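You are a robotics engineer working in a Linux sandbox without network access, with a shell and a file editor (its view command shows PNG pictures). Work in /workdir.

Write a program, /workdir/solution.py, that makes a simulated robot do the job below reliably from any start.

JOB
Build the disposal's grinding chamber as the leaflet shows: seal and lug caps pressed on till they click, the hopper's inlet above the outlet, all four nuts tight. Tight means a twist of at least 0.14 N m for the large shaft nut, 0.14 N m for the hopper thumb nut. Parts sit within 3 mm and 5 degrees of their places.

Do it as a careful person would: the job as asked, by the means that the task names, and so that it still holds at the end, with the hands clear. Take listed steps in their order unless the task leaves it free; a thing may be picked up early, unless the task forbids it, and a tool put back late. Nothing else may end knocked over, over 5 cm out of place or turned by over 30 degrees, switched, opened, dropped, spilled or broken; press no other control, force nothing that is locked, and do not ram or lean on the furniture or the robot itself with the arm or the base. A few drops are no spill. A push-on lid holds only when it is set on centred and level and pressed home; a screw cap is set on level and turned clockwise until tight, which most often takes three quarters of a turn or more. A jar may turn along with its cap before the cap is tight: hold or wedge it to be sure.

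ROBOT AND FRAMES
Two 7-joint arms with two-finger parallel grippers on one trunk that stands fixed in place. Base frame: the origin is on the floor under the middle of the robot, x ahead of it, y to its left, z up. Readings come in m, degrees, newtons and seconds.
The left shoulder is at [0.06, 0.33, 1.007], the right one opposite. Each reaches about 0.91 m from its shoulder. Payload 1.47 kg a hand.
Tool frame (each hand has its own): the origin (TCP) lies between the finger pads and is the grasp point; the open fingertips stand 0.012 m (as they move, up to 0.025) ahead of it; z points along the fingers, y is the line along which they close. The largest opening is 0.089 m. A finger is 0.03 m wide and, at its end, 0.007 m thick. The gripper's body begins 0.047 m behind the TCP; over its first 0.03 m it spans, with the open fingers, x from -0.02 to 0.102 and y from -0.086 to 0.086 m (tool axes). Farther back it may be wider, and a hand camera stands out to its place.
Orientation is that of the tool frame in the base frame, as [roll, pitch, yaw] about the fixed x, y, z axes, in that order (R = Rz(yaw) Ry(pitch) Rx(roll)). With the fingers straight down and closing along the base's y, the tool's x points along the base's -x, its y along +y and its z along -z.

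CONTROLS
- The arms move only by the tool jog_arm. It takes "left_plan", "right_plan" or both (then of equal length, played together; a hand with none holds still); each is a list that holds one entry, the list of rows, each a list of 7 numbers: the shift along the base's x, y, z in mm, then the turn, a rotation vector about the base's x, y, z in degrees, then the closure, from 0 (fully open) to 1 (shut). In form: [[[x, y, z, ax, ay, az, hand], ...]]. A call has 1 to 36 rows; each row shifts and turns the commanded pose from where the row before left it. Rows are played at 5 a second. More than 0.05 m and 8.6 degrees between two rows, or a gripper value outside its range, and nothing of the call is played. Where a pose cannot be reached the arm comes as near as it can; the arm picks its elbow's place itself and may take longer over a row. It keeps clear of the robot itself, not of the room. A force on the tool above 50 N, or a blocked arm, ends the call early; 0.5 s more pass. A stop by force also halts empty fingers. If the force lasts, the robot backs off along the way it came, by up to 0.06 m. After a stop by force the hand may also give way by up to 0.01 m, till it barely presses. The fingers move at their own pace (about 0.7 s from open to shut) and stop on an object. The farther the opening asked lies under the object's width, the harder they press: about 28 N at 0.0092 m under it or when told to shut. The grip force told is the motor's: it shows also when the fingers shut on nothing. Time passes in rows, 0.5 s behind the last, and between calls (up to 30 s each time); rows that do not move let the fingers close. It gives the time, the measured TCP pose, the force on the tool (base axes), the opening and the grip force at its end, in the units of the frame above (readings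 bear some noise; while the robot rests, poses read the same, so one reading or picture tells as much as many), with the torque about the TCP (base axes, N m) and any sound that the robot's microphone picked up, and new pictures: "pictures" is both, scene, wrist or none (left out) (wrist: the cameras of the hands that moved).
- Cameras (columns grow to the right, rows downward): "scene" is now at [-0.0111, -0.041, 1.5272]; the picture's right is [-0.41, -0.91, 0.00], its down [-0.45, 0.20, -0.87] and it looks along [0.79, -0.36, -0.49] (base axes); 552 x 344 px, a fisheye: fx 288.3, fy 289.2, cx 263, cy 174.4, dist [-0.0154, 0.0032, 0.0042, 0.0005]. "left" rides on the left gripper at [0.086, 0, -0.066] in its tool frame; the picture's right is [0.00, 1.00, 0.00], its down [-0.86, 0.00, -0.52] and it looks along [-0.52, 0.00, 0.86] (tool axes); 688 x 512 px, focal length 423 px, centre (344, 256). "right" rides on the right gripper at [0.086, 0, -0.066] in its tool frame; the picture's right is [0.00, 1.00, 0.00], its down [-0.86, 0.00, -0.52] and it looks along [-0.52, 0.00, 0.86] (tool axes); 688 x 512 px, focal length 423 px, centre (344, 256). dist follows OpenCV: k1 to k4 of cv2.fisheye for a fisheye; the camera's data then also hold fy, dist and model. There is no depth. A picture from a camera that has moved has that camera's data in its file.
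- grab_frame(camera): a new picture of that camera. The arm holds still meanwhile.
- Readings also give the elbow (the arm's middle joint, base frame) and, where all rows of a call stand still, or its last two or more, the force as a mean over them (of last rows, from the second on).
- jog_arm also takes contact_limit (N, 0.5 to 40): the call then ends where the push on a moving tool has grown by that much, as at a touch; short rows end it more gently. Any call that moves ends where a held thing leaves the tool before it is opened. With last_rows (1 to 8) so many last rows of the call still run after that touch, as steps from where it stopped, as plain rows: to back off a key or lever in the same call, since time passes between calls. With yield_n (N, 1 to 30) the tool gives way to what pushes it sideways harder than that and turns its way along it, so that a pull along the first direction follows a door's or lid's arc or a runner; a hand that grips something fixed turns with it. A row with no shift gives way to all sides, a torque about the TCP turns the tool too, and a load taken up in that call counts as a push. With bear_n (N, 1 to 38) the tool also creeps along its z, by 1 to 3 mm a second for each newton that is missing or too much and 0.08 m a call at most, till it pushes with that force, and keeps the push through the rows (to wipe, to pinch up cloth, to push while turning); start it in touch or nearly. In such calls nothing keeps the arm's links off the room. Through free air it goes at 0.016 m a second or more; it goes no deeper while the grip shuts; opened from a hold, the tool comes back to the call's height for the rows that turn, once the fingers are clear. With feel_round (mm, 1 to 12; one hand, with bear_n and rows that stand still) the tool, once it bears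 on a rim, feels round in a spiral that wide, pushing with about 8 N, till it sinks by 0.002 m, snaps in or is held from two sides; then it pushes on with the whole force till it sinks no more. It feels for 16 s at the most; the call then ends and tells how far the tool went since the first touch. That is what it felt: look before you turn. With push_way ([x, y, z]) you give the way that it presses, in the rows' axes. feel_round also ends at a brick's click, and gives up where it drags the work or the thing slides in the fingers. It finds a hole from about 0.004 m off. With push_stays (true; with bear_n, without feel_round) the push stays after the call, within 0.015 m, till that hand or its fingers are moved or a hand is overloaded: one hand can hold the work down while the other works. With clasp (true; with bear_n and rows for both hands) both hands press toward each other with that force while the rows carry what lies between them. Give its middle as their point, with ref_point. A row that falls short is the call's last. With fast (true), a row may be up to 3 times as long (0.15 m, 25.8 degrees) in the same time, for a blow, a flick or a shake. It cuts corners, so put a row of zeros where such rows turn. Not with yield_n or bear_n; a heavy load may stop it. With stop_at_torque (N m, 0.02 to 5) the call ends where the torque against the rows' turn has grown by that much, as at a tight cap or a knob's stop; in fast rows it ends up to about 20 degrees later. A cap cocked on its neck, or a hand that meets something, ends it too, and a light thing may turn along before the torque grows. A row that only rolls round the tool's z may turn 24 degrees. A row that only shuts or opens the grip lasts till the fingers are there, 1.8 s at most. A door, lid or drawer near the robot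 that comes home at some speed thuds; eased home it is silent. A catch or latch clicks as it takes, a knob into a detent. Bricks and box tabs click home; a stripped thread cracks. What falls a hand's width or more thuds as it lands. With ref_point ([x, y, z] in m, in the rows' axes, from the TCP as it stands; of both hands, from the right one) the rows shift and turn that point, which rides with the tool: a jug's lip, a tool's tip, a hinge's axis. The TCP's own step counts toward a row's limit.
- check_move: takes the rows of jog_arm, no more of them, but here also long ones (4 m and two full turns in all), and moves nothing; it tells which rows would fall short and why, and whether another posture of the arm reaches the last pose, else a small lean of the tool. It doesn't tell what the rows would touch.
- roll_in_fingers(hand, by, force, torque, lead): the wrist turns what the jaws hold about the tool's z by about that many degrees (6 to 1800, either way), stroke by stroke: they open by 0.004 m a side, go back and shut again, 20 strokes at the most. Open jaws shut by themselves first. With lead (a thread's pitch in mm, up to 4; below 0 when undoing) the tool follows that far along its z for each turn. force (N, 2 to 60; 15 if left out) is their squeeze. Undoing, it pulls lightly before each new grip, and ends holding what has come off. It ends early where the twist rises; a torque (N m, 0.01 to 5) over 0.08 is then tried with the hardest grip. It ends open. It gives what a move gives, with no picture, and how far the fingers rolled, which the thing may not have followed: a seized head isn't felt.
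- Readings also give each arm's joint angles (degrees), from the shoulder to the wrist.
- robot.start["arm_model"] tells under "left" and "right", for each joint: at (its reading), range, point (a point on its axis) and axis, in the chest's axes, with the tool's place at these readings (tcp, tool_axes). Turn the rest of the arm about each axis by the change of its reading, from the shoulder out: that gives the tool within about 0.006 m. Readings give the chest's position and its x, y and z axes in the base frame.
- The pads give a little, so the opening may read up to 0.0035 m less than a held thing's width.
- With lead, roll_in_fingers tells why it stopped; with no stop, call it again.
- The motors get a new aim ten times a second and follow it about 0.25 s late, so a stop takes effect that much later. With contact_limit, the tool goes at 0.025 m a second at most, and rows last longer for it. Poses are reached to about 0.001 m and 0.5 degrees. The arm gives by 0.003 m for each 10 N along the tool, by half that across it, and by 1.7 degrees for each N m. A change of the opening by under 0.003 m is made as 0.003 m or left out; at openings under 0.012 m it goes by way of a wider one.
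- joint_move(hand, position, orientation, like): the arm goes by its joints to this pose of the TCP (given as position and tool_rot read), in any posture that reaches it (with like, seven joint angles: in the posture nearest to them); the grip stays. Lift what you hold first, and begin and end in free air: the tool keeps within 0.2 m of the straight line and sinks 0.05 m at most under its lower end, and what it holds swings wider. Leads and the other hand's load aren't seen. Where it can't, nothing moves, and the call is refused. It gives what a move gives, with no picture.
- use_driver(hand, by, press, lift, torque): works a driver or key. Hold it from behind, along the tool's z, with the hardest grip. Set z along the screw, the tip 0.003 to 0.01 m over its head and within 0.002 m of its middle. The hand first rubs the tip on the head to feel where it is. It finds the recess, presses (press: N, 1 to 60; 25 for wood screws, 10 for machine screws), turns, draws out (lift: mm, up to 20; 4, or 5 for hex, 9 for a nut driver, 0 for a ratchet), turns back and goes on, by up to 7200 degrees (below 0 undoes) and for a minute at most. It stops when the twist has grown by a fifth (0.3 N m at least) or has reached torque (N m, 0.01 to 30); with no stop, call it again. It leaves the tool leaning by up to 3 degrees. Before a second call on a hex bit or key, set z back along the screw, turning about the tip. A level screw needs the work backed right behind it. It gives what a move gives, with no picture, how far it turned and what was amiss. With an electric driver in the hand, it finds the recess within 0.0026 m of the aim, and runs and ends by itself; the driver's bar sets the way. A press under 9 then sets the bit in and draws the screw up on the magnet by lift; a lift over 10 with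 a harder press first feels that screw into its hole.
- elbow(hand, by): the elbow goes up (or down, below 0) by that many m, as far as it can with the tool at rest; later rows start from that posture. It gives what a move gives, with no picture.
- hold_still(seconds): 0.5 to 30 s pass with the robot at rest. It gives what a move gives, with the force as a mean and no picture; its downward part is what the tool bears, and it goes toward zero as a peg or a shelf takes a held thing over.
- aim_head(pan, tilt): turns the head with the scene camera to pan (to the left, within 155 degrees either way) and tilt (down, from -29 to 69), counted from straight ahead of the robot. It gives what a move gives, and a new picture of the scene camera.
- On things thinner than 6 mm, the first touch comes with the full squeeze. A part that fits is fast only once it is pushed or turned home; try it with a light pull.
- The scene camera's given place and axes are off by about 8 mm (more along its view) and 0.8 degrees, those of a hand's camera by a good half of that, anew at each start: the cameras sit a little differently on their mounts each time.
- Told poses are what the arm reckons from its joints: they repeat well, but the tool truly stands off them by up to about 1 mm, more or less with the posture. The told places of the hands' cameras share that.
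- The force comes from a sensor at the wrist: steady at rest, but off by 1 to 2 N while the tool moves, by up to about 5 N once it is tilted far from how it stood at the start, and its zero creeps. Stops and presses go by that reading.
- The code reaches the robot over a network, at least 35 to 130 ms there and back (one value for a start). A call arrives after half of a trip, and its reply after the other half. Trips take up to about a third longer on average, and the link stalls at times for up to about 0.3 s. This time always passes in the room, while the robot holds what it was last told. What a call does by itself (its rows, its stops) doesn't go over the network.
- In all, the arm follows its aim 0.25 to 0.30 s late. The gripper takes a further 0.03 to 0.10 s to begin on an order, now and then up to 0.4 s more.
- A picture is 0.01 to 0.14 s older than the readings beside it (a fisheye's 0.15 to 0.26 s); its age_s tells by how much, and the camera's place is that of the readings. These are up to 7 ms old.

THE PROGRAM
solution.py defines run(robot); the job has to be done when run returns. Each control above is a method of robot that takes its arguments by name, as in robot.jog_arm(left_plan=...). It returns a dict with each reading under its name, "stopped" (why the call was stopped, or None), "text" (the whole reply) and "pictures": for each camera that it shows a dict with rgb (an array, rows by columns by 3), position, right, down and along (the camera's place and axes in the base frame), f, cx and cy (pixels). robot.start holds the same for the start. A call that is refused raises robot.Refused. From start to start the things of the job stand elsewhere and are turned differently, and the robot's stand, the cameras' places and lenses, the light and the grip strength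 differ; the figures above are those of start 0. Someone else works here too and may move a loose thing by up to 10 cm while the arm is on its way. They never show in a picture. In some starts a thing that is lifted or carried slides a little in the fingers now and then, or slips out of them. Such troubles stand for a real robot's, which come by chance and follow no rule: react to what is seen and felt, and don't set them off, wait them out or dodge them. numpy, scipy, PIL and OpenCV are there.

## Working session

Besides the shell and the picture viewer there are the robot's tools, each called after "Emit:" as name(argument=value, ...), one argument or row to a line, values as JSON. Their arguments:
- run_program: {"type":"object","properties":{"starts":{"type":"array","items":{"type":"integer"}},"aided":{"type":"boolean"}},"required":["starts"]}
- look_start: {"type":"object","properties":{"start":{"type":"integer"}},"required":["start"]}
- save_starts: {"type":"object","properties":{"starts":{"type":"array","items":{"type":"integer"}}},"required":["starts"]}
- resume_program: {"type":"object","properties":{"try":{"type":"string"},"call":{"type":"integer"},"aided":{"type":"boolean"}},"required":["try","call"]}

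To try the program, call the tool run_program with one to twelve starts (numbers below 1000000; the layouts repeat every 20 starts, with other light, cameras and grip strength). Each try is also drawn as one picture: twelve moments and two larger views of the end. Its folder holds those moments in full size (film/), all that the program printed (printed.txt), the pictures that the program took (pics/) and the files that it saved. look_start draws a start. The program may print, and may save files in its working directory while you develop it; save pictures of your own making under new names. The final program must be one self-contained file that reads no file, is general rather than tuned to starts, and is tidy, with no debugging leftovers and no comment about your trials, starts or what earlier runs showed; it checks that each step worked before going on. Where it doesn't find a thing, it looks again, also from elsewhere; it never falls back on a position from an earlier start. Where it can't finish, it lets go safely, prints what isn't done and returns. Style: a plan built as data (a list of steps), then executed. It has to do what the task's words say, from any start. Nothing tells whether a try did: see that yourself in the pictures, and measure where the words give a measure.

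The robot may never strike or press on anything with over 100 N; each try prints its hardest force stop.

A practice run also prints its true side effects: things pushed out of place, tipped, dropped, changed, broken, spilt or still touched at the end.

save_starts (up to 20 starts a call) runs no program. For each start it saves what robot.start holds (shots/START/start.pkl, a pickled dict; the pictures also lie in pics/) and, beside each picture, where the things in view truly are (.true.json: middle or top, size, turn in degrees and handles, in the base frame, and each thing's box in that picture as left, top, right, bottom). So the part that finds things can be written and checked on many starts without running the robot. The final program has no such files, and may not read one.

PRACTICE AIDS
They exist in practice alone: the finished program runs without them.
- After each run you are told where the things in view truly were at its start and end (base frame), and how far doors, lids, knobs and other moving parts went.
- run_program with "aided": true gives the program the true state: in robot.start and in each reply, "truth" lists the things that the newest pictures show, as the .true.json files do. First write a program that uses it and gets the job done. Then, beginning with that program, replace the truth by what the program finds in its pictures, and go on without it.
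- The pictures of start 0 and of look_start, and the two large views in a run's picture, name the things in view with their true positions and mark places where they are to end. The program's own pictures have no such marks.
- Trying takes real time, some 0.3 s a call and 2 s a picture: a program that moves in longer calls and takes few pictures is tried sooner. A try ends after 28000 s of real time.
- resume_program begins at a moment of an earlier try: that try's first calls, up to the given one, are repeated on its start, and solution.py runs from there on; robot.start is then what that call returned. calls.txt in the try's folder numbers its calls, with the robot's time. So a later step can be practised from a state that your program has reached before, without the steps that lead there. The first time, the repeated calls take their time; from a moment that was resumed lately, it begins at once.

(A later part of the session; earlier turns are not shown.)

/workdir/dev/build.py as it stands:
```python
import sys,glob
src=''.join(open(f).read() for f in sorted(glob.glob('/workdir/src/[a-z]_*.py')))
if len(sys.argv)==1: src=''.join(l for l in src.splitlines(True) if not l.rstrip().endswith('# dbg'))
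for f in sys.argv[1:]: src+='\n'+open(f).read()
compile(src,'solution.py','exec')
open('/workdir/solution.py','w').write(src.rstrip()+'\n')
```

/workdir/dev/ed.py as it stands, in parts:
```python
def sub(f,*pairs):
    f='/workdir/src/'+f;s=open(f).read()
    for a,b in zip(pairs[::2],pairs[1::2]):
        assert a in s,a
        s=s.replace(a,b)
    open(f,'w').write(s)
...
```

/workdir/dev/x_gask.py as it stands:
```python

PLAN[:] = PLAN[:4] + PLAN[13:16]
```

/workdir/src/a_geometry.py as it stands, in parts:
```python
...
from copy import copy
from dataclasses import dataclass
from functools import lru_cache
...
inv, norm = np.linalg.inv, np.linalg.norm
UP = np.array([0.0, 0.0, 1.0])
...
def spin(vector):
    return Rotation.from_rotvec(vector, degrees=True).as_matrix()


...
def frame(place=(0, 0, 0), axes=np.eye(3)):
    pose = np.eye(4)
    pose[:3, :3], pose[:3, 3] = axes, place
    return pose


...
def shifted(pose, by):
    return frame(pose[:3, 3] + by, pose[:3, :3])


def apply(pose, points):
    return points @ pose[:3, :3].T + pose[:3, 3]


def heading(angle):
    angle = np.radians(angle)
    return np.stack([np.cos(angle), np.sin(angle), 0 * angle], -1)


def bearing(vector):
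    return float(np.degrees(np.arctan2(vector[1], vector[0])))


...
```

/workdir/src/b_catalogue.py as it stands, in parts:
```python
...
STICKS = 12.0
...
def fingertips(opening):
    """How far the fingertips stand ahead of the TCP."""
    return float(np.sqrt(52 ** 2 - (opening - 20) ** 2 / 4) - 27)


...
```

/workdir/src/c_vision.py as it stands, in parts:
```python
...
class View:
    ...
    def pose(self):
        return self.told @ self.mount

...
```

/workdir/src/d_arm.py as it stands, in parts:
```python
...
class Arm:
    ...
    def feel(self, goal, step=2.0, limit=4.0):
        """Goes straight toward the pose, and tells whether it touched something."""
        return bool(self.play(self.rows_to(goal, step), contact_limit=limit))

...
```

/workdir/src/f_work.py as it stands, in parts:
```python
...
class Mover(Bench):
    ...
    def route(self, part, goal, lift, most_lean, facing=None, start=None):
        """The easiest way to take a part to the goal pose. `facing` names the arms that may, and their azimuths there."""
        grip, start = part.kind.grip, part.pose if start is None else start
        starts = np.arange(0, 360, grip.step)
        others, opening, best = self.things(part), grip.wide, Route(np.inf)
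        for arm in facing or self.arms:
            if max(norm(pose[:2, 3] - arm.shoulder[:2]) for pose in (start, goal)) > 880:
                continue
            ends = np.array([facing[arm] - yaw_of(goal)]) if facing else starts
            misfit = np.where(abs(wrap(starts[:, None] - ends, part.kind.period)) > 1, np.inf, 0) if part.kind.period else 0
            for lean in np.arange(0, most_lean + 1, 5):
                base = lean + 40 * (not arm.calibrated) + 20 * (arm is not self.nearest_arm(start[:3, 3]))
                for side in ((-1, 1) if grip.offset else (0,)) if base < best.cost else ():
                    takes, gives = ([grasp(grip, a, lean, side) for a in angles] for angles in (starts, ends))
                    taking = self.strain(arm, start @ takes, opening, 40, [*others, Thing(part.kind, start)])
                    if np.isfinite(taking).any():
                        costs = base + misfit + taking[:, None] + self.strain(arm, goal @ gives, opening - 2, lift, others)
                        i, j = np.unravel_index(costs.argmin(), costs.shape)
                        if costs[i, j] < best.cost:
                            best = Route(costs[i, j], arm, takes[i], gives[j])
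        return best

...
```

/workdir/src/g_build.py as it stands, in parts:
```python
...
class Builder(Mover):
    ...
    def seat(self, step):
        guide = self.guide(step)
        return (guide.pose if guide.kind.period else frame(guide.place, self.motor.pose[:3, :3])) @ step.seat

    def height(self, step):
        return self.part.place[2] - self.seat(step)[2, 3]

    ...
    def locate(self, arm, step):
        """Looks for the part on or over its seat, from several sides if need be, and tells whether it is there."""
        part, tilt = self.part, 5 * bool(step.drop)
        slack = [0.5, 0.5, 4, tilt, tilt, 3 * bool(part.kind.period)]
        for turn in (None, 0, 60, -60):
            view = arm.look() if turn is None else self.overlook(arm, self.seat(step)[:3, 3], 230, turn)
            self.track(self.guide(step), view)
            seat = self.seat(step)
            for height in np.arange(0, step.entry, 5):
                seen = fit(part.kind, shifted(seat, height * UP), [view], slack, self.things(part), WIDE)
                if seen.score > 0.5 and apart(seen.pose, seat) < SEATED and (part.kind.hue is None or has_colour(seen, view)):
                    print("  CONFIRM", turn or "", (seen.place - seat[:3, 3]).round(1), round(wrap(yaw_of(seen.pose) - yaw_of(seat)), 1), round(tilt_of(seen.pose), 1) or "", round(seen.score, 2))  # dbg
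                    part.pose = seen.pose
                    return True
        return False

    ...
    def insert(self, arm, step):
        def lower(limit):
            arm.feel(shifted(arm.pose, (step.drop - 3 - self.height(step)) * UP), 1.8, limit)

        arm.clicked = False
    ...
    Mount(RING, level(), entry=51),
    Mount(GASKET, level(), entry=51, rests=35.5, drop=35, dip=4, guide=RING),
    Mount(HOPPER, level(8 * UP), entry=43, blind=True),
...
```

Emit:
run_program(
  starts=[43,45,57,41,48,51,52,54],
  aided=true,
)

```text
start 43: the program ran to its end; ended at 414 s after 209 calls; force stops 0; side effects: none; picture: runs/029_start43/film.png
truly, at the start (base frame, m): compact disposal motor middle [0.679, -0.068, 0.825], turned -94.0 degrees; shaft spacer middle [0.573, -0.329, 0.749], turned -88.0 degrees; flywheel middle [0.794, -0.413, 0.754], turned -88.0 degrees; swivel lug middle [0.629, -0.274, 0.748], turned -88.0 degrees; swivel lug middle [0.631, -0.33, 0.748], turned -88.0 degrees; grind ring middle [0.786, -0.291, 0.762], turned -88.0 degrees; body gasket middle [0.642, 0.256, 0.756], turned -96.0 degrees; hopper middle [0.788, 0.187, 0.796], turned -96.0 degrees; shaft seal middle [0.571, -0.273, 0.748], turned -88.0 degrees; large shaft nut middle [0.575, -0.385, 0.75], turned -88.0 degrees; lug cap middle [0.633, -0.383, 0.749], turned -88.0 degrees; lug cap middle [0.635, -0.439, 0.749], turned -88.0 degrees; hopper thumb nut middle [0.577, -0.441, 0.75], turned -88.0 degrees; hopper thumb nut middle [0.689, -0.325, 0.75], turned -88.0 degrees; hopper thumb nut middle [0.691, -0.381, 0.75], turned -88.0 degrees; hopper tray middle [0.728, 0.211, 0.746], turned -96.0 degrees
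truly, at the end (base frame, m): compact disposal motor middle [0.616, -0.09, 0.825], turned -97.0 degrees; shaft spacer middle [0.573, -0.329, 0.749], turned -88.0 degrees; flywheel middle [0.794, -0.413, 0.754], turned -88.0 degrees; grind ring middle [0.614, -0.09, 0.879], turned -51.0 degrees; body gasket middle [0.642, 0.256, 0.756], turned -96.0 degrees; hopper middle [0.788, 0.187, 0.796], turned -96.0 degrees; shaft seal middle [0.571, -0.273, 0.748], turned -88.0 degrees
While fitting a body gasket: the body gasket is out of reach.
While fitting a body gasket: the body gasket is out of reach.
While fitting a body gasket: the body gasket is out of reach.
While fitting a body gasket: the body gasket is out of reach.
While fitting a body gasket: the body gasket is out of reach.
While fitting a body gasket: the body gasket is out of reach.
While fitting a body gasket: the body gasket is out of reach.
While fitting a body gasket: the body gasket is out of reach.
Stopped while fitting a body gasket: it went wrong too often.

start 45: the program ran to its end; ended at 369 s after 194 calls; force stops 0; side effects: none; picture: runs/029_start45/film.png
truly, at the start (base frame, m): compact disposal motor middle [0.618, -0.117, 0.825], turned -8.0 degrees; shaft spacer middle [0.567, -0.393, 0.749], turned -85.0 degrees; flywheel middle [0.793, -0.464, 0.754], turned -85.0 degrees; swivel lug middle [0.62, -0.335, 0.748], turned -85.0 degrees; swivel lug middle [0.625, -0.391, 0.748], turned -85.0 degrees; grind ring middle [0.777, -0.343, 0.762], turned -85.0 degrees; body gasket middle [0.621, 0.194, 0.756], turned -94.0 degrees; hopper middle [0.769, 0.13, 0.796], turned -94.0 degrees; shaft seal middle [0.562, -0.337, 0.748], turned -85.0 degrees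; large shaft nut middle [0.572, -0.448, 0.75], turned -85.0 degrees; lug cap middle [0.63, -0.443, 0.749], turned -85.0 degrees; lug cap middle [0.635, -0.499, 0.749], turned -85.0 degrees; hopper thumb nut middle [0.578, -0.504, 0.75], turned -85.0 degrees; hopper thumb nut middle [0.683, -0.382, 0.75], turned -85.0 degrees; hopper thumb nut middle [0.688, -0.437, 0.75], turned -85.0 degrees; flywheel tray middle [0.687, -0.409, 0.745], turned -85.0 degrees
truly, at the end (base frame, m): compact disposal motor middle [0.618, -0.117, 0.825], turned -8.0 degrees; flywheel middle [0.793, -0.464, 0.754], turned -85.0 degrees; grind ring middle [0.618, -0.119, 0.879], turned -64.0 degrees; body gasket middle [0.621, 0.194, 0.756], turned -94.0 degrees; hopper middle [0.769, 0.13, 0.796], turned -94.0 degrees; shaft seal middle [0.562, -0.337, 0.748], turned -85.0 degrees
While fitting a body gasket: the body gasket is out of reach.
While fitting a body gasket: the body gasket is out of reach.
While fitting a body gasket: the body gasket is out of reach.
While fitting a body gasket: the body gasket is out of reach.
While fitting a body gasket: the body gasket is out of reach.
While fitting a body gasket: the body gasket is out of reach.
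While fitting a body gasket: the body gasket is out of reach.
While fitting a body gasket: the body gasket is out of reach.
Stopped while fitting a body gasket: it went wrong too often.

start 57: the program ran to its end; ended at 420 s after 209 calls; force stops 0; side effects: none; picture: runs/029_start57/film.png
truly, at the start (base frame, m): compact disposal motor middle [0.683, -0.034, 0.825], turned 86.0 degrees; shaft spacer middle [0.61, -0.312, 0.749], turned -87.0 degrees; flywheel middle [0.832, -0.395, 0.754], turned -87.0 degrees; swivel lug middle [0.665, -0.257, 0.748], turned -87.0 degrees; swivel lug middle [0.668, -0.313, 0.748], turned -87.0 degrees; grind ring middle [0.822, -0.273, 0.762], turned -87.0 degrees; body gasket middle [0.684, 0.271, 0.756], turned -91.0 degrees; hopper middle [0.836, 0.216, 0.796], turned -91.0 degrees; shaft seal middle [0.607, -0.256, 0.748], turned -87.0 degrees; large shaft nut middle [0.612, -0.368, 0.75], turned -87.0 degrees; lug cap middle [0.67, -0.366, 0.749], turned -87.0 degrees; lug cap middle [0.673, -0.422, 0.749], turned -87.0 degrees; hopper thumb nut middle [0.615, -0.424, 0.75], turned -87.0 degrees; hopper thumb nut middle [0.726, -0.307, 0.75], turned -87.0 degrees; hopper thumb nut middle [0.728, -0.363, 0.75], turned -87.0 degrees; flywheel tray middle [0.729, -0.335, 0.745], turned -87.0 degrees
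truly, at the end (base frame, m): compact disposal motor middle [0.613, -0.087, 0.825], turned 87.0 degrees; flywheel middle [0.832, -0.395, 0.754], turned -87.0 degrees; grind ring middle [0.614, -0.087, 0.879], turned -31.0 degrees; body gasket middle [0.684, 0.271, 0.756], turned -91.0 degrees; hopper middle [0.836, 0.216, 0.796], turned -91.0 degrees; shaft seal middle [0.607, -0.256, 0.748], turned -87.0 degrees; large shaft nut middle [0.612, -0.368, 0.75], turned -87.0 degrees
While fitting a body gasket: the body gasket is out of reach.
While fitting a body gasket: the body gasket is out of reach.
While fitting a body gasket: the body gasket is out of reach.
While fitting a body gasket: the body gasket is out of reach.
While fitting a body gasket: the body gasket is out of reach.
While fitting a body gasket: the body gasket is out of reach.
While fitting a body gasket: the body gasket is out of reach.
While fitting a body gasket: the body gasket is out of reach.
Stopped while fitting a body gasket: it went wrong too often.

start 41: the program ran to its end; ended at 379 s after 194 calls; force stops 0; side effects: none; picture: runs/029_start41/film.png
truly, at the start (base frame, m): compact disposal motor middle [0.447, -0.023, 0.825], turned -93.0 degrees; shaft spacer middle [0.288, -0.282, 0.749], turned -90.0 degrees; flywheel middle [0.506, -0.375, 0.754], turned -90.0 degrees; swivel lug middle [0.347, -0.229, 0.748], turned -90.0 degrees; swivel lug middle [0.346, -0.285, 0.748], turned -90.0 degrees; grind ring middle [0.502, -0.253, 0.762], turned -90.0 degrees; body gasket middle [0.375, 0.305, 0.756], turned -92.0 degrees; hopper middle [0.525, 0.246, 0.796], turned -92.0 degrees; shaft seal middle [0.289, -0.226, 0.748], turned -90.0 degrees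; large shaft nut middle [0.288, -0.338, 0.75], turned -90.0 degrees; lug cap middle [0.346, -0.338, 0.749], turned -90.0 degrees; lug cap middle [0.346, -0.394, 0.749], turned -90.0 degrees; hopper thumb nut middle [0.288, -0.394, 0.75], turned -90.0 degrees; hopper thumb nut middle [0.404, -0.282, 0.75], turned -90.0 degrees; hopper thumb nut middle [0.404, -0.338, 0.75], turned -90.0 degrees; flywheel tray middle [0.406, -0.31, 0.745], turned -90.0 degrees
truly, at the end (base frame, m): compact disposal motor middle [0.447, -0.023, 0.825], turned -93.0 degrees; shaft spacer middle [0.288, -0.282, 0.749], turned -90.0 degrees; flywheel middle [0.506, -0.375, 0.754], turned -90.0 degrees; swivel lug middle [0.347, -0.229, 0.748], turned -90.0 degrees; swivel lug middle [0.346, -0.285, 0.748], turned -90.0 degrees; grind ring middle [0.445, -0.023, 0.879], turned -48.0 degrees; body gasket middle [0.375, 0.305, 0.756], turned -92.0 degrees; hopper middle [0.525, 0.246, 0.796], turned -92.0 degrees; shaft seal middle [0.289, -0.226, 0.748], turned -90.0 degrees; large shaft nut middle [0.288, -0.338, 0.75], turned -90.0 degrees; lug cap middle [0.346, -0.338, 0.749], turned -90.0 degrees; lug cap middle [0.346, -0.394, 0.749], turned -90.0 degrees; hopper thumb nut middle [0.288, -0.394, 0.75], turned -90.0 degrees; flywheel tray middle [0.406, -0.31, 0.745], turned -90.0 degrees; hopper tray middle [0.463, 0.267, 0.746], turned -92.0 degrees
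While fitting a body gasket: the body gasket is out of reach.
While fitting a body gasket: the body gasket is out of reach.
While fitting a body gasket: the body gasket is out of reach.
While fitting a body gasket: the body gasket is out of reach.
While fitting a body gasket: the body gasket is out of reach.
While fitting a body gasket: the body gasket is out of reach.
While fitting a body gasket: the body gasket is out of reach.
While fitting a body gasket: the body gasket is out of reach.
Stopped while fitting a body gasket: it went wrong too often.

start 48: the program ran to its end; ended at 366 s after 194 calls; force stops 0; side effects: none; picture: runs/029_start48/film.png
truly, at the start (base frame, m): compact disposal motor middle [0.454, -0.006, 0.825], turned -92.0 degrees; shaft spacer middle [0.313, -0.3, 0.749], turned -89.0 degrees; flywheel middle [0.54, -0.394, 0.754], turned 90.0 degrees; swivel lug middle [0.37, -0.246, 0.748], turned -89.0 degrees; swivel lug middle [0.371, -0.302, 0.748], turned -89.0 degrees; grind ring middle [0.526, -0.265, 0.762], turned -89.0 degrees; body gasket middle [0.359, 0.311, 0.756], turned -97.0 degrees; hopper middle [0.505, 0.241, 0.796], turned -97.0 degrees; shaft seal middle [0.312, -0.244, 0.748], turned -89.0 degrees; large shaft nut middle [0.314, -0.356, 0.75], turned -89.0 degrees; lug cap middle [0.372, -0.354, 0.749], turned -89.0 degrees; lug cap middle [0.374, -0.41, 0.749], turned -89.0 degrees; hopper thumb nut middle [0.316, -0.412, 0.75], turned -89.0 degrees; hopper thumb nut middle [0.429, -0.297, 0.75], turned -89.0 degrees; hopper thumb nut middle [0.43, -0.353, 0.75], turned -89.0 degrees; flywheel tray middle [0.432, -0.325, 0.745], turned -89.0 degrees
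truly, at the end (base frame, m): compact disposal motor middle [0.454, -0.006, 0.825], turned -92.0 degrees; shaft spacer middle [0.313, -0.3, 0.749], turned -89.0 degrees; flywheel middle [0.54, -0.394, 0.754], turned 90.0 degrees; swivel lug middle [0.37, -0.246, 0.748], turned -89.0 degrees; swivel lug middle [0.371, -0.302, 0.748], turned -89.0 degrees; grind ring middle [0.452, -0.005, 0.879], turned -46.0 degrees; body gasket middle [0.359, 0.311, 0.756], turned -97.0 degrees; hopper middle [0.505, 0.241, 0.796], turned -97.0 degrees; shaft seal middle [0.312, -0.244, 0.748], turned -89.0 degrees; large shaft nut middle [0.314, -0.356, 0.75], turned -89.0 degrees; lug cap middle [0.372, -0.354, 0.749], turned -89.0 degrees; lug cap middle [0.374, -0.41, 0.749], turned -89.0 degrees; hopper thumb nut middle [0.316, -0.412, 0.75], turned -89.0 degrees; hopper thumb nut middle [0.429, -0.297, 0.75], turned -89.0 degrees; hopper thumb nut middle [0.43, -0.353, 0.75], turned -89.0 degrees; flywheel tray middle [0.432, -0.325, 0.745], turned -89.0 degrees
While fitting a body gasket: the body gasket is out of reach.
While fitting a body gasket: the body gasket is out of reach.
While fitting a body gasket: the body gasket is out of reach.
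While fitting a body gasket: the body gasket is out of reach.
While fitting a body gasket: the body gasket is out of reach.
While fitting a body gasket: the body gasket is out of reach.
While fitting a body gasket: the body gasket is out of reach.
While fitting a body gasket: the body gasket is out of reach.
Stopped while fitting a body gasket: it went wrong too often.

start 51: the program ran to its end; ended at 420 s after 209 calls; force stops 0; side effects: none; picture: runs/029_start51/film.png
truly, at the start (base frame, m): compact disposal motor middle [0.663, -0.014, 0.825], turned -107.0 degrees; shaft spacer middle [0.564, -0.311, 0.749], turned -92.0 degrees; flywheel middle [0.783, -0.422, 0.754], turned -149.0 degrees; swivel lug middle [0.624, -0.261, 0.748], turned -92.0 degrees; swivel lug middle [0.622, -0.317, 0.748], turned -92.0 degrees; grind ring middle [0.779, -0.289, 0.762], turned -92.0 degrees; body gasket middle [0.594, 0.289, 0.756], turned -88.0 degrees; hopper middle [0.748, 0.24, 0.796], turned -88.0 degrees; shaft seal middle [0.566, -0.255, 0.748], turned -92.0 degrees; large shaft nut middle [0.562, -0.367, 0.75], turned -92.0 degrees; lug cap middle [0.62, -0.369, 0.749], turned -92.0 degrees; lug cap middle [0.618, -0.425, 0.749], turned -92.0 degrees; hopper thumb nut middle [0.56, -0.423, 0.75], turned -92.0 degrees; hopper thumb nut middle [0.68, -0.315, 0.75], turned -92.0 degrees; hopper thumb nut middle [0.678, -0.371, 0.75], turned -92.0 degrees; flywheel tray middle [0.681, -0.344, 0.745], turned -92.0 degrees
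truly, at the end (base frame, m): compact disposal motor middle [0.603, -0.033, 0.825], turned -108.0 degrees; shaft spacer middle [0.564, -0.311, 0.749], turned -92.0 degrees; flywheel middle [0.783, -0.422, 0.754], turned -149.0 degrees; grind ring middle [0.602, -0.032, 0.879], turned -65.0 degrees; body gasket middle [0.594, 0.289, 0.756], turned -88.0 degrees; hopper middle [0.748, 0.24, 0.796], turned -88.0 degrees; shaft seal middle [0.566, -0.255, 0.748], turned -92.0 degrees; large shaft nut middle [0.562, -0.367, 0.75], turned -92.0 degrees
While fitting a body gasket: the body gasket is out of reach.
While fitting a body gasket: the body gasket is out of reach.
While fitting a body gasket: the body gasket is out of reach.
While fitting a body gasket: the body gasket is out of reach.
While fitting a body gasket: the body gasket is out of reach.
While fitting a body gasket: the body gasket is out of reach.
While fitting a body gasket: the body gasket is out of reach.
While fitting a body gasket: the body gasket is out of reach.
Stopped while fitting a body gasket: it went wrong too often.

start 52: the program ran to its end; ended at 433 s after 209 calls; force stops 0; side effects: none; picture: runs/029_start52/film.png
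truly, at the start (base frame, m): compact disposal motor middle [0.687, -0.078, 0.825], turned -12.0 degrees; shaft spacer middle [0.599, -0.323, 0.749], turned -91.0 degrees; flywheel middle [0.815, -0.42, 0.754], turned -91.0 degrees; swivel lug middle [0.659, -0.272, 0.748], turned -91.0 degrees; swivel lug middle [0.657, -0.328, 0.748], turned -91.0 degrees; grind ring middle [0.814, -0.298, 0.762], turned -91.0 degrees; body gasket middle [0.65, 0.243, 0.756], turned -85.0 degrees; hopper middle [0.807, 0.203, 0.796], turned -85.0 degrees; shaft seal middle [0.601, -0.267, 0.748], turned -91.0 degrees; large shaft nut middle [0.598, -0.379, 0.75], turned -91.0 degrees; lug cap middle [0.656, -0.38, 0.749], turned -91.0 degrees; lug cap middle [0.655, -0.436, 0.749], turned -91.0 degrees; hopper thumb nut middle [0.597, -0.435, 0.75], turned -91.0 degrees; hopper thumb nut middle [0.715, -0.326, 0.75], turned -91.0 degrees; hopper thumb nut middle [0.714, -0.382, 0.75], turned -91.0 degrees
truly, at the end (base frame, m): compact disposal motor middle [0.643, -0.088, 0.825], turned -13.0 degrees; shaft spacer middle [0.599, -0.323, 0.749], turned -91.0 degrees; flywheel middle [0.815, -0.42, 0.754], turned -91.0 degrees; grind ring middle [0.643, -0.089, 0.879], turned -29.0 degrees; body gasket middle [0.65, 0.243, 0.756], turned -85.0 degrees; hopper middle [0.807, 0.203, 0.796], turned -85.0 degrees; shaft seal middle [0.601, -0.267, 0.748], turned -91.0 degrees; large shaft nut middle [0.598, -0.379, 0.75], turned -91.0 degrees
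While fitting a body gasket: the body gasket is out of reach.
While fitting a body gasket: the body gasket is out of reach.
While fitting a body gasket: the body gasket is out of reach.
While fitting a body gasket: the body gasket is out of reach.
While fitting a body gasket: the body gasket is out of reach.
While fitting a body gasket: the body gasket is out of reach.
While fitting a body gasket: the body gasket is out of reach.
While fitting a body gasket: the body gasket is out of reach.
Stopped while fitting a body gasket: it went wrong too often.

start 54: the program ran to its end; ended at 410 s after 209 calls; force stops 0; side effects: none; picture: runs/029_start54/film.png
truly, at the start (base frame, m): compact disposal motor middle [0.716, -0.028, 0.825], turned -167.0 degrees; shaft spacer middle [0.541, -0.272, 0.749], turned -89.0 degrees; flywheel middle [0.76, -0.359, 0.754], turned -89.0 degrees; swivel lug middle [0.597, -0.218, 0.748], turned -89.0 degrees; swivel lug middle [0.599, -0.274, 0.748], turned -89.0 degrees; grind ring middle [0.754, -0.238, 0.762], turned -89.0 degrees; body gasket middle [0.614, 0.278, 0.756], turned -81.0 degrees; hopper middle [0.773, 0.251, 0.796], turned -81.0 degrees; shaft seal middle [0.539, -0.216, 0.748], turned -89.0 degrees; large shaft nut middle [0.542, -0.328, 0.75], turned -89.0 degrees; lug cap middle [0.6, -0.327, 0.749], turned -89.0 degrees; lug cap middle [0.601, -0.383, 0.749], turned -89.0 degrees; hopper thumb nut middle [0.543, -0.384, 0.75], turned -89.0 degrees; hopper thumb nut middle [0.656, -0.27, 0.75], turned -89.0 degrees; hopper thumb nut middle [0.658, -0.326, 0.75], turned -89.0 degrees; hopper tray middle [0.708, 0.258, 0.746], turned -81.0 degrees
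truly, at the end (base frame, m): compact disposal motor middle [0.586, -0.053, 0.825], turned -178.0 degrees; flywheel middle [0.76, -0.359, 0.754], turned -89.0 degrees; grind ring middle [0.586, -0.051, 0.879], turned -72.0 degrees; body gasket middle [0.614, 0.278, 0.756], turned -81.0 degrees; hopper middle [0.773, 0.251, 0.796], turned -81.0 degrees; shaft seal middle [0.539, -0.216, 0.748], turned -89.0 degrees
While fitting a body gasket: the body gasket is out of reach.
While fitting a body gasket: the body gasket is out of reach.
While fitting a body gasket: the body gasket is out of reach.
While fitting a body gasket: the body gasket is out of reach.
While fitting a body gasket: the body gasket is out of reach.
While fitting a body gasket: the body gasket is out of reach.
While fitting a body gasket: the body gasket is out of reach.
While fitting a body gasket: the body gasket is out of reach.
Stopped while fitting a body gasket: it went wrong too often.
```

```bash
cd /workdir/dev; head -30 ../src/a_geometry.py; cat > e1.py <<'E'
from ed import *
sub('g_build.py',
"""        def lower(limit):
            arm.feel(shifted(arm.pose, (step.drop - 3 - self.height(step)) * UP), 1.8, limit)
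""",
"""        def lower(limit):
            arm.feel(shifted(arm.pose, (tool[2, 3] + step.drop - 3 - arm.pose[2, 3]) * UP), 1.8, limit)
""",
"""            seat = self.seat(step)
            away = heading(bearing(seat[:3, 3] - arm.pose[:3, 3]))
            tool = frame(seat[:3, 3], spin(step.dip * np.cross(UP, away)) @ seat[:3, :3]) @ inv(arm.hold)
""",
"""            tool = self.seat(step) @ inv(arm.hold)
            pinch, away = apply(tool, fingertips(arm.opening) * UP), bearing(self.seat(step)[:3, 3] - tool[:3, 3])
            tool = frame(pinch, spin(step.dip * heading(away + 90))) @ frame(-pinch) @ tool
""",
"rests=35.5, drop=35, dip=4", "rests=35.5, drop=39, dip=4",
)
sub('f_work.py',
"""        starts = np.arange(0, 360, grip.step)
""",
"""        if min(start[2, 3], goal[2, 3]) < self.table + STICKS - 1:      # the fingers reach under a part only on the sticks
            grip = replace(grip, tips=max(grip.tips, 0.5))
        starts = np.arange(0, 360, grip.step)
""")
sub('a_geometry.py', "from dataclasses import dataclass", "from dataclasses import dataclass, replace")
E
python3 e1.py; python3 build.py x_gask.py x_log.py; cat mock.py
```

```text
"""Builds the grinding chamber of a waste disposal as its leaflet shows.

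Every part is known by its shape and found by fitting that shape's edges to the hand cameras' pictures.
Lengths are in mm, angles in degrees, and poses are 4x4 matrices in the base frame.
"""
import re
from copy import copy
from dataclasses import dataclass
from functools import lru_cache

import cv2
import numpy as np
from scipy.spatial.transform import Rotation

inv, norm = np.linalg.inv, np.linalg.norm
UP = np.array([0.0, 0.0, 1.0])


class Trouble(Exception):
    """Something did not go as intended."""


# ---------------------------------------------------------------- geometry

def spin(vector):
    return Rotation.from_rotvec(vector, degrees=True).as_matrix()


def unspin(matrix):
    return Rotation.from_matrix(matrix).as_rotvec(degrees=True)
"""kinematic dry run of the whole plan with perfect vision"""
import lib
from lib import *
from lay import things
NAMES={'compact disposal motor':MOTOR,'shaft spacer':SPACER,'flywheel':FLYWHEEL,'swivel lug':LUG,'grind ring':RING,'body gasket':GASKET,'hopper':HOPPER,'shaft seal':SEAL,'large shaft nut':SHAFT_NUT,'lug cap':CAP,'hopper thumb nut':THUMB_NUT}
OFF={MOTOR:(0,1.5),HOPPER:(0,8.4),LUG:(3.5,0)}
def world(s):
    out=[]
    for n,L in things(s).items():
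        for t in L:
            if n in NAMES:
                k=NAMES[n];z=861 if k is MOTOR else t['foot_top_z'][0]*1000
                out.append(Thing(k,level((t['centre'][0]*1000,t['centre'][1]*1000,z),t['yaw'])@level(-np.r_[OFF.get(k,(0,0)),0])))
    seal=[t for t in out if t.kind is SEAL][0];gas=[t for t in out if t.kind is GASKET][0]
    out+=[Thing(PARTS_TRAY,seal.pose@level((85,117,-4))),Thing(HOPPER_TRAY,gas.pose@level(-RACK))]
    return out
class Robot:
    class Refused(Exception): pass
    def __init__(s,n):
        s.start=pickle.load(open(f'/workdir/shots/{n}/start.pkl','rb'));s.o=dict(s.start);s.calls=0;s.b=None;s.worst=(99,'')
    def put(s,h,T):
        arm=s.b.arms[h=='right'];q,ok=arm.solve(T)
        if not ok[0] and abs(q[0,6])<ROLL_LIMIT-1: print('   UNREACHABLE',h,T[:3,3],q[0].round())
        if h=='right': s.ey=min(getattr(s,'ey',0),arm.forward(q)[3][0,3,1])
        s.o=dict(s.o);s.o[h+'_position']=T[:3,3]/1000;s.o[h+'_tool_rot']=Rotation.from_matrix(T[:3,:3]).as_euler('xyz',degrees=True);s.o[h+'_joint angles']=q[0];s.o['text']='heard: snap';s.calls+=1;s.o['stopped']=None;return s.o
    def joint_move(s,hand,position,orientation,like):
        arm=s.b.arms[hand=='right'];q0=arm.reading('joint angles');R,p,_,_=arm.forward(q0+np.linspace(0,1,25)[:,None]*(np.array(like)-q0));Ts=np.array([frame(b,a) for a,b in zip(R,p)])
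        if s.b.motor:
            g=s.b.clearance(hand_kind(round(arm.opening),True).shape,Ts,s.b.things(arm.load),60).min()
            if arm.load: g=min(g,s.b.clearance(arm.load.shape,Ts@arm.hold,s.b.things(arm.load),60).min())
            if g<25: print('   LOW SWING',hand,round(g),Ts[0,:3,3],position)
        return s.put(hand,frame(np.array(position)*1000,Rotation.from_euler('xyz',orientation,degrees=True).as_matrix()))
    def jog_arm(s,left_plan=None,right_plan=None,**k):
        h='left' if left_plan else 'right';rows=(left_plan or right_plan)[0];arm=s.b.arms[h=='right'];T=arm.pose;assert len(rows)<=36;Ts=[]
        for r in rows: T=frame(T[:3,3]+r[:3],spin(r[3:6])@T[:3,:3]);Ts.append(T)
        if s.b.motor and 'contact_limit' not in k and norm(rows[0][:3])>13:
            g=s.b.clearance(hand_kind(round(arm.opening),True).shape,Ts[1:] or Ts,s.b.things(arm.load),60).min()
            if arm.load: g=min(g,s.b.clearance(arm.load.shape,np.array(Ts)@arm.hold,s.b.things(arm.load),60).min())
            if g<3: print('   CLOSE GLIDE',h,round(g),Ts[0][:3,3],T[:3,3])
        s.put(h,T);w=(1-rows[-1][6])*89
        near=[t for t in s.b.loose if apart(t.pose,T)<t.kind.grip.offset+15 and T[2,3]<t.place[2]+t.shape.high+22+10*('stop_at_torque' in k)]
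        s.o[h+'_opening']=max([w]+[t.kind.grip.width for t in near[:1]])/1000
        s.o[h+'_moment']=[0,0,.25*(rows[0][5]==-3)]
        if 'stop_at_torque' in k: s.o['stopped']='torque'
        if 'contact_limit' in k and arm.load and rows[0][2]<-1 and s.b.cur.blind and apart(arm.load.pose,s.b.motor.pose)<100: s.put(h,shifted(T,(3+s.b.cur.rests-1)*UP))
        if 'contact_limit' in k and abs(rows[0][2])<.1: s.o['stopped']='touch'
        return s.o
    def hold_still(s,seconds): s.calls+=1;return s.o
class Dry(Builder):
    def track(s,*a): return True
    def spot(s,*a): return True
    def examine(s,t,*a): return t
    def gauge(s,*a): pass
    def relocate(s,t,arm=None): s.overlook(arm,t.place,330)
    def locate(s,arm,step): s.part.pose=s.seat(step);return True
    def shut(s,arm,grip): arm.open_to(grip.width-grip.squeeze)
    def calibrate(s,arm,t): arm.calibrated=True;print('   CALIBRATE',arm.side)
Arm.look=lambda s:None;Arm.grips=property(lambda s:True)
import builtins;P=builtins.print
def quiet(*a,**k):
    t=str(a[0]) if a else ''
    if t.startswith('PICK'): P(a[1].split()[-1]+':%s%d/%d'%(a[2][0],a[6],a[4]),end=' ')
    elif t.startswith(' stroke'): P('~%d'%a[1],end=' ')
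    elif t.startswith(('   ','DRAW','While','RETURN')): P(*a,end='; ')
builtins.print=quiet
for n in map(int,sys.argv[1:]):
    r=Robot(n);b=r.b=Dry(r);W=world(n);b.motor=[t for t in W if t.kind is MOTOR][0];b.trays=W[-2:];b.loose=[t for t in W if t.kind.grip];b.arms[1].calibrated=True;b.arms[0].calibrated=n!=6
    t=time.time();P('\n==',n,end=' ')
    try:
        for step in PLAN[3:]: b.cur=step;step.do(b)
    except Trouble as e: P('TROUBLE',step,e)
    except Exception: import traceback; P(traceback.format_exc())
    P(round(time.time()-t),'s','elbow',round(r.ey))
```

```bash
cd /workdir/dev; python3 build.py; (timeout 550 python3 mock.py 0 1 2 3 4 5 6 7 8 9 > /tmp/m1.txt 2>&1 &) ; timeout 550 python3 mock.py 10 11 12 13 14 15 16 17 18 19 > /tmp/m2.txt 2>&1; sleep 15; cat /tmp/m1.txt /tmp/m2.txt | grep -o "^== [0-9]*\|gasket:[a-z0-9/-]*\|TROUBLE.*\|UNREACH\|LOW SWING [a-z]* [0-9-]*\|CLOSE GLIDE [a-z]* [0-9-]*" | tr '\n' ' '; python3 build.py x_gask.py x_log.py
```

```text
== 0 CLOSE GLIDE right 3 gasket:l0/6 UNREACH UNREACH UNREACH UNREACH == 1 CLOSE GLIDE right 3 gasket:l0/5 == 2 CLOSE GLIDE right 3 gasket:l0/5 == 3 CLOSE GLIDE right 3 gasket:l0/5 == 4 CLOSE GLIDE right 3 gasket:l0/5 UNREACH UNREACH == 5 CLOSE GLIDE right 3 gasket:l0/5 UNREACH == 6 CLOSE GLIDE right 3 gasket:r0/5 == 7 CLOSE GLIDE right 3 gasket:l0/6 == 8 CLOSE GLIDE right 3 gasket:l0/5 == 9 CLOSE GLIDE right 3 gasket:l0/6 == 10 CLOSE GLIDE right 3 gasket:l0/5 == 11 CLOSE GLIDE right 3 gasket:l0/5 == 12 CLOSE GLIDE right 3 gasket:l0/6 == 13 CLOSE GLIDE right 3 gasket:l0/5 == 14 CLOSE GLIDE right 3 gasket:l0/5 == 15 CLOSE GLIDE right 3 gasket:l0/5 == 16 CLOSE GLIDE right 3 == 17 CLOSE GLIDE right 3 gasket:l0/5 == 18 CLOSE GLIDE right 3 gasket:l0/6 UNREACH UNREACH UNREACH UNREACH == 19 CLOSE GLIDE right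 3 gasket:l0/6 UNREACH 
```

```bash
cat /tmp/m1.txt /tmp/m2.txt | grep -A3 "^== \(0\|4\|16\|19\) " | cut -c1-1200
```

```text
== 0 DRAW [-40.  -1.   0.] 8.0; seal:r0/0 spacer:r0/0 flywheel:r10/12 nut:r0/1 ~114 lug:r0/3    CLOSE GLIDE right 3 [ 629.29 -101.6   967.54] [ 629.29 -101.6   933.48]; lug:r0/3 cap:r0/1 cap:r0/1 ring:r0/2 gasket:l0/6    UNREACHABLE left [617.61 -76.16 936.73] [37. 63.  0. 30. -3. 95. 45.];    UNREACHABLE left [617.61 -76.16 948.73] [37. 64.  0. 30. -3. 98. 45.];    UNREACHABLE left [ 623.11 -131.4  1046.58] [41. 53.  0. 30. -5. 84. 19.];    UNREACHABLE left [ 623.11 -131.4  1046.58] [41. 53.  0. 30. -5. 84. 19.]; hopper:l15/21 nut:r0/7 ~72 nut:r0/11 ~72 nut:r0/4 ~68 RETURN [40.   0.6  0. ] -97.0;    lean right 57 2 17.0; 12 s elbow -339

== 1 seal:r0/0 spacer:r0/0 flywheel:r0/2 nut:r0/1 ~114 lug:r0/2    CLOSE GLIDE right 3 [447.12   8.04 967.54] [447.12   8.04 933.48]; lug:r0/2 cap:r0/1 cap:r0/1 ring:r0/1 gasket:l0/5 hopper:l0/6 nut:r0/7 ~72 nut:r0/2 ~68 nut:r0/6 ~48 12 s elbow -331

--
== 4 DRAW [-43. -14.   0.] 8.0; seal:r0/0 spacer:r0/0 flywheel:r15/19 nut:r0/1 ~114 lug:r0/3    CLOSE GLIDE right 3 [ 638.54 -119.47  967.54] [ 638.54 -119.47  933.48]; lug:r0/3 cap:r0/1 cap:r0/1 ring:r10/12 gasket:l0/5 hopper:l15/21    UNREACHABLE left [ 630.08  -88.34 1045.57] [37. 52.  0. 30. -1. 89.  4.];    UNREACHABLE left [ 630.08  -88.34 1045.57] [37. 52.  0. 30. -1. 89.  4.]; hopper:l10/20 nut:r0/8 ~24 nut:r0/5 ~72 nut:r0/2 ~68 RETURN [42.9 13.6  0. ] 103.0;    lean right 61 16 1.0; 27 s elbow -339

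== 5 seal:r0/0 spacer:r0/0 flywheel:r10/11 nut:r0/1 ~114 lug:r0/1    CLOSE GLIDE right 3 [ 587.09 -114.17  967.54] [ 587.09 -114.17  933.48]; lug:r0/1 cap:r0/0 cap:r0/0 ring:r0/1 gasket:l0/5    UNREACHABLE left [625.69 -62.27 948.73] [36. 60.  0. 30. -4. 94. 28.]; hopper:l20/36 nut:r0/6 ~72 nut:r0/10 ~28 nut:r0/0 ~68 12 s elbow -343

--
== 16 seal:r0/0 spacer:r0/0 flywheel:r0/1 nut:r0/1 ~114 lug:r0/2    CLOSE GLIDE right 3 [426.43 -41.33 967.54] [426.43 -41.33 933.48]; lug:r0/2 Traceback (most recent call last):
  File "/workdir/dev/mock.py", line 70, in <module>
    for step in PLAN[3:]: b.cur=step;step.do(b)
                                     ~~~~~~~^^^
--
== 19 DRAW [-15.   1.   0.] 8.0; seal:r0/0 spacer:r0/0 flywheel:r0/1 nut:r0/1 ~114 lug:r0/3    CLOSE GLIDE right 3 [609.64 -97.67 967.54] [609.64 -97.67 933.48]; lug:r0/3 cap:r0/1 cap:r0/1 ring:r0/2 gasket:l0/6    UNREACHABLE left [618.59 -71.14 948.73] [37. 61.  0. 30. -3. 95. 35.]; hopper:l15/22 nut:r0/5 ~72 nut:r0/6 ~68 nut:r0/8 ~72 12 s elbow -361
```

```bash
cat /tmp/m2.txt | grep -A22 "^== 16 " | cut -c1-200 | tail -18
```

```text
== 16 seal:r0/0 spacer:r0/0 flywheel:r0/1 nut:r0/1 ~114 lug:r0/2    CLOSE GLIDE right 3 [426.43 -41.33 967.54] [426.43 -41.33 933.48]; lug:r0/2 Traceback (most recent call last):
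  File "/workdir/dev/mock.py", line 70, in <module>
    for step in PLAN[3:]: b.cur=step;step.do(b)
                                     ~~~~~~~^^^
  File "solution.py", line 1249, in do
  File "solution.py", line 1352, in mount
ValueError: min() iterable argument is empty

2 s elbow -336

== 17 DRAW [-84. -32.   0.] 8.0; seal:r0/0 spacer:r0/0 flywheel:r15/20 nut:r0/1 ~114 lug:r0/3    CLOSE GLIDE right 3 [598.4  -97.5  967.54] [598.4  -97.5  933.48]; lug:r0/2 cap:r0/1 cap:r0/1 ring:r5/8

== 18 DRAW [-38. -13.   0.] 8.0; seal:r0/0 spacer:r0/0 flywheel:r5/9 nut:r0/1 ~114 lug:r0/3    CLOSE GLIDE right 3 [ 621.61 -113.81  967.54] [ 621.61 -113.81  933.48]; lug:r0/3 cap:r0/1 cap:r0/1 ring:

== 19 DRAW [-15.   1.   0.] 8.0; seal:r0/0 spacer:r0/0 flywheel:r0/1 nut:r0/1 ~114 lug:r0/3    CLOSE GLIDE right 3 [609.64 -97.67 967.54] [609.64 -97.67 933.48]; lug:r0/3 cap:r0/1 cap:r0/1 ring:r0/2 g
```

Emit:
run_program(
  starts=[43,45,57,40,59,58],
  aided=true,
)

```text
start 43: the program ran to its end; ended at 324 s after 191 calls; force stops 0; side effects: none; picture: runs/030_start43/film.png
truly, at the start (base frame, m): compact disposal motor middle [0.679, -0.068, 0.825], turned -94.0 degrees; shaft spacer middle [0.573, -0.329, 0.749], turned -88.0 degrees; flywheel middle [0.794, -0.413, 0.754], turned -88.0 degrees; swivel lug middle [0.629, -0.274, 0.748], turned -88.0 degrees; swivel lug middle [0.631, -0.33, 0.748], turned -88.0 degrees; grind ring middle [0.786, -0.291, 0.762], turned -88.0 degrees; body gasket middle [0.642, 0.256, 0.756], turned -96.0 degrees; hopper middle [0.788, 0.187, 0.796], turned -96.0 degrees; shaft seal middle [0.571, -0.273, 0.748], turned -88.0 degrees; large shaft nut middle [0.575, -0.385, 0.75], turned -88.0 degrees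; lug cap middle [0.633, -0.383, 0.749], turned -88.0 degrees; lug cap middle [0.635, -0.439, 0.749], turned -88.0 degrees; hopper thumb nut middle [0.577, -0.441, 0.75], turned -88.0 degrees; hopper thumb nut middle [0.689, -0.325, 0.75], turned -88.0 degrees; hopper thumb nut middle [0.691, -0.381, 0.75], turned -88.0 degrees; hopper tray middle [0.728, 0.211, 0.746], turned -96.0 degrees
truly, at the end (base frame, m): compact disposal motor middle [0.615, -0.083, 0.825], turned -95.0 degrees; shaft spacer middle [0.573, -0.329, 0.749], turned -88.0 degrees; flywheel middle [0.794, -0.413, 0.754], turned -88.0 degrees; swivel lug middle [0.63, -0.274, 0.748], turned -88.0 degrees; swivel lug middle [0.631, -0.33, 0.748], turned -88.0 degrees; grind ring middle [0.614, -0.084, 0.879], turned -49.0 degrees; hopper middle [0.623, -0.084, 0.922], turned -95.0 degrees; shaft seal middle [0.571, -0.273, 0.748], turned -88.0 degrees; hopper thumb nut middle [0.689, -0.325, 0.75], turned -88.0 degrees; flywheel tray middle [0.692, -0.353, 0.745], turned -88.0 degrees; hopper tray middle [0.728, 0.212, 0.746], turned -96.0 degrees
The grinding chamber is built.

start 45: the program ran to its end; ended at 351 s after 215 calls; force stops 0; side effects: none; picture: runs/030_start45/film.png
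truly, at the start (base frame, m): compact disposal motor middle [0.618, -0.117, 0.825], turned -8.0 degrees; shaft spacer middle [0.567, -0.393, 0.749], turned -85.0 degrees; flywheel middle [0.793, -0.464, 0.754], turned -85.0 degrees; swivel lug middle [0.62, -0.335, 0.748], turned -85.0 degrees; swivel lug middle [0.625, -0.391, 0.748], turned -85.0 degrees; grind ring middle [0.777, -0.343, 0.762], turned -85.0 degrees; body gasket middle [0.621, 0.194, 0.756], turned -94.0 degrees; hopper middle [0.769, 0.13, 0.796], turned -94.0 degrees; shaft seal middle [0.562, -0.337, 0.748], turned -85.0 degrees; large shaft nut middle [0.572, -0.448, 0.75], turned -85.0 degrees; lug cap middle [0.63, -0.443, 0.749], turned -85.0 degrees; lug cap middle [0.635, -0.499, 0.749], turned -85.0 degrees; hopper thumb nut middle [0.578, -0.504, 0.75], turned -85.0 degrees; hopper thumb nut middle [0.683, -0.382, 0.75], turned -85.0 degrees; hopper thumb nut middle [0.688, -0.437, 0.75], turned -85.0 degrees; flywheel tray middle [0.687, -0.409, 0.745], turned -85.0 degrees
truly, at the end (base frame, m): compact disposal motor middle [0.618, -0.117, 0.825], turned -8.0 degrees; shaft spacer middle [0.567, -0.393, 0.749], turned -85.0 degrees; flywheel middle [0.793, -0.464, 0.754], turned -85.0 degrees; swivel lug middle [0.62, -0.335, 0.748], turned -85.0 degrees; swivel lug middle [0.625, -0.391, 0.748], turned -85.0 degrees; grind ring middle [0.618, -0.118, 0.879], turned -63.0 degrees; hopper middle [0.62, -0.109, 0.922], turned -8.0 degrees; shaft seal middle [0.562, -0.337, 0.748], turned -85.0 degrees; hopper thumb nut middle [0.683, -0.382, 0.75], turned -85.0 degrees; hopper tray middle [0.708, 0.152, 0.746], turned -94.0 degrees; flywheel tray middle [0.687, -0.409, 0.745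], turned -85.0 degrees
While fitting a body gasket: the body gasket has slid in the fingers.
The grinding chamber is built.

start 57: the program ran to its end; ended at 370 s after 215 calls; force stops 0; side effects: none; picture: runs/030_start57/film.png
truly, at the start (base frame, m): compact disposal motor middle [0.683, -0.034, 0.825], turned 86.0 degrees; shaft spacer middle [0.61, -0.312, 0.749], turned -87.0 degrees; flywheel middle [0.832, -0.395, 0.754], turned -87.0 degrees; swivel lug middle [0.665, -0.257, 0.748], turned -87.0 degrees; swivel lug middle [0.668, -0.313, 0.748], turned -87.0 degrees; grind ring middle [0.822, -0.273, 0.762], turned -87.0 degrees; body gasket middle [0.684, 0.271, 0.756], turned -91.0 degrees; hopper middle [0.836, 0.216, 0.796], turned -91.0 degrees; shaft seal middle [0.607, -0.256, 0.748], turned -87.0 degrees; large shaft nut middle [0.612, -0.368, 0.75], turned -87.0 degrees; lug cap middle [0.67, -0.366, 0.749], turned -87.0 degrees; lug cap middle [0.673, -0.422, 0.749], turned -87.0 degrees; hopper thumb nut middle [0.615, -0.424, 0.75], turned -87.0 degrees; hopper thumb nut middle [0.726, -0.307, 0.75], turned -87.0 degrees; hopper thumb nut middle [0.728, -0.363, 0.75], turned -87.0 degrees; flywheel tray middle [0.729, -0.335, 0.745], turned -87.0 degrees
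truly, at the end (base frame, m): compact disposal motor middle [0.602, -0.064, 0.825], turned 89.0 degrees; flywheel middle [0.832, -0.395, 0.754], turned -87.0 degrees; grind ring middle [0.604, -0.065, 0.879], turned -31.0 degrees; hopper middle [0.595, -0.065, 0.922], turned 88.0 degrees; shaft seal middle [0.607, -0.256, 0.748], turned -87.0 degrees; large shaft nut middle [0.612, -0.368, 0.75], turned -87.0 degrees; flywheel tray middle [0.729, -0.335, 0.745], turned -87.0 degrees; hopper tray middle [0.773, 0.235, 0.746], turned -91.0 degrees
The grinding chamber is built.

start 40: the program ran to its end; ended at 325 s after 194 calls; force stops 0; side effects: none; picture: runs/030_start40/film.png
truly, at the start (base frame, m): compact disposal motor middle [0.667, -0.132, 0.825], turned -97.0 degrees; shaft spacer middle [0.564, -0.398, 0.749], turned -83.0 degrees; flywheel middle [0.791, -0.464, 0.754], turned -83.0 degrees; swivel lug middle [0.615, -0.34, 0.748], turned -83.0 degrees; swivel lug middle [0.622, -0.395, 0.748], turned -83.0 degrees; grind ring middle [0.773, -0.344, 0.762], turned -83.0 degrees; body gasket middle [0.591, 0.199, 0.756], turned -90.0 degrees; hopper middle [0.744, 0.146, 0.796], turned -90.0 degrees; shaft seal middle [0.557, -0.343, 0.748], turned -83.0 degrees; large shaft nut middle [0.57, -0.454, 0.75], turned -83.0 degrees; lug cap middle [0.628, -0.447, 0.749], turned -83.0 degrees; lug cap middle [0.634, -0.503, 0.749], turned -83.0 degrees; hopper thumb nut middle [0.577, -0.51, 0.75], turned -83.0 degrees; hopper thumb nut middle [0.679, -0.385, 0.75], turned -83.0 degrees; hopper thumb nut middle [0.685, -0.441, 0.75], turned -83.0 degrees
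truly, at the end (base frame, m): compact disposal motor middle [0.631, -0.133, 0.825], turned -98.0 degrees; shaft spacer middle [0.564, -0.398, 0.749], turned -83.0 degrees; flywheel middle [0.791, -0.464, 0.754], turned -83.0 degrees; swivel lug middle [0.615, -0.34, 0.748], turned -83.0 degrees; swivel lug middle [0.622, -0.395, 0.748], turned -83.0 degrees; grind ring middle [0.629, -0.133, 0.879], turned -62.0 degrees; hopper middle [0.639, -0.134, 0.922], turned -98.0 degrees; shaft seal middle [0.557, -0.343, 0.748], turned -83.0 degrees; flywheel tray middle [0.684, -0.413, 0.745], turned -83.0 degrees; hopper tray middle [0.681, 0.164, 0.746], turned -90.0 degrees
The grinding chamber is built.

start 59: the program ran to its end; ended at 312 s after 192 calls; force stops 0; side effects: none; picture: runs/030_start59/film.png
truly, at the start (base frame, m): compact disposal motor middle [0.633, -0.129, 0.825], turned -77.0 degrees; shaft spacer middle [0.502, -0.388, 0.749], turned -92.0 degrees; flywheel middle [0.716, -0.488, 0.754], turned -92.0 degrees; swivel lug middle [0.562, -0.338, 0.748], turned -92.0 degrees; swivel lug middle [0.56, -0.394, 0.748], turned -92.0 degrees; grind ring middle [0.717, -0.366, 0.762], turned -92.0 degrees; body gasket middle [0.559, 0.187, 0.756], turned -83.0 degrees; hopper middle [0.717, 0.154, 0.796], turned -83.0 degrees; shaft seal middle [0.504, -0.332, 0.748], turned -92.0 degrees; large shaft nut middle [0.5, -0.444, 0.75], turned -92.0 degrees; lug cap middle [0.558, -0.446, 0.749], turned -92.0 degrees; lug cap middle [0.555, -0.502, 0.749], turned -92.0 degrees; hopper thumb nut middle [0.497, -0.5, 0.75], turned -92.0 degrees; hopper thumb nut middle [0.618, -0.392, 0.75], turned -92.0 degrees; hopper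 thumb nut middle [0.616, -0.448, 0.75], turned -92.0 degrees; flywheel tray middle [0.619, -0.42, 0.745], turned -92.0 degrees
truly, at the end (base frame, m): compact disposal motor middle [0.62, -0.13, 0.825], turned -77.0 degrees; shaft spacer middle [0.502, -0.388, 0.749], turned -92.0 degrees; flywheel middle [0.716, -0.488, 0.754], turned -92.0 degrees; swivel lug middle [0.562, -0.338, 0.748], turned -92.0 degrees; swivel lug middle [0.56, -0.394, 0.748], turned -92.0 degrees; grind ring middle [0.619, -0.13, 0.879], turned -64.0 degrees; hopper middle [0.627, -0.129, 0.922], turned -77.0 degrees; shaft seal middle [0.504, -0.332, 0.748], turned -92.0 degrees; hopper thumb nut middle [0.618, -0.392, 0.75], turned -92.0 degrees; flywheel tray middle [0.619, -0.42, 0.745], turned -92.0 degrees; hopper tray middle [0.653, 0.164, 0.746], turned -83.0 degrees; grinding chamber leaflet middle [0.972, -0.346, 0.873], turned -91.0 degrees
The grinding chamber is built.

start 58: the program ran to its end; ended at 334 s after 191 calls; force stops 0; side effects: none; picture: runs/030_start58/film.png
truly, at the start (base frame, m): compact disposal motor middle [0.661, -0.132, 0.825], turned -90.0 degrees; shaft spacer middle [0.563, -0.371, 0.749], turned -89.0 degrees; flywheel middle [0.782, -0.46, 0.754], turned -89.0 degrees; swivel lug middle [0.62, -0.318, 0.748], turned -89.0 degrees; swivel lug middle [0.621, -0.374, 0.748], turned -89.0 degrees; grind ring middle [0.776, -0.338, 0.762], turned -89.0 degrees; body gasket middle [0.602, 0.174, 0.756], turned -85.0 degrees; hopper middle [0.759, 0.134, 0.796], turned -85.0 degrees; shaft seal middle [0.562, -0.315, 0.748], turned -89.0 degrees; large shaft nut middle [0.564, -0.427, 0.75], turned -89.0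 degrees; lug cap middle [0.622, -0.426, 0.749], turned -89.0 degrees; lug cap middle [0.623, -0.482, 0.749], turned -89.0 degrees; hopper thumb nut middle [0.565, -0.483, 0.75], turned -89.0 degrees; hopper thumb nut middle [0.679, -0.369, 0.75], turned -89.0 degrees; hopper thumb nut middle [0.68, -0.425, 0.75], turned -89.0 degrees; hopper tray middle [0.695, 0.147, 0.746], turned -85.0 degrees
truly, at the end (base frame, m): compact disposal motor middle [0.626, -0.13, 0.825], turned -89.0 degrees; shaft spacer middle [0.563, -0.371, 0.749], turned -89.0 degrees; flywheel middle [0.782, -0.46, 0.754], turned -89.0 degrees; swivel lug middle [0.62, -0.318, 0.748], turned -89.0 degrees; swivel lug middle [0.621, -0.374, 0.748], turned -89.0 degrees; grind ring middle [0.624, -0.13, 0.879], turned -73.0 degrees; hopper middle [0.633, -0.131, 0.922], turned -89.0 degrees; shaft seal middle [0.562, -0.315, 0.748], turned -89.0 degrees; large shaft nut middle [0.564, -0.427, 0.75], turned -89.0 degrees; hopper thumb nut middle [0.679, -0.369, 0.75], turned -89.0 degrees; flywheel tray middle [0.681, -0.397, 0.745], turned -89.0 degrees; hopper tray middle [0.695, 0.147, 0.746], turned -85.0 degrees
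The grinding chamber is built.
```

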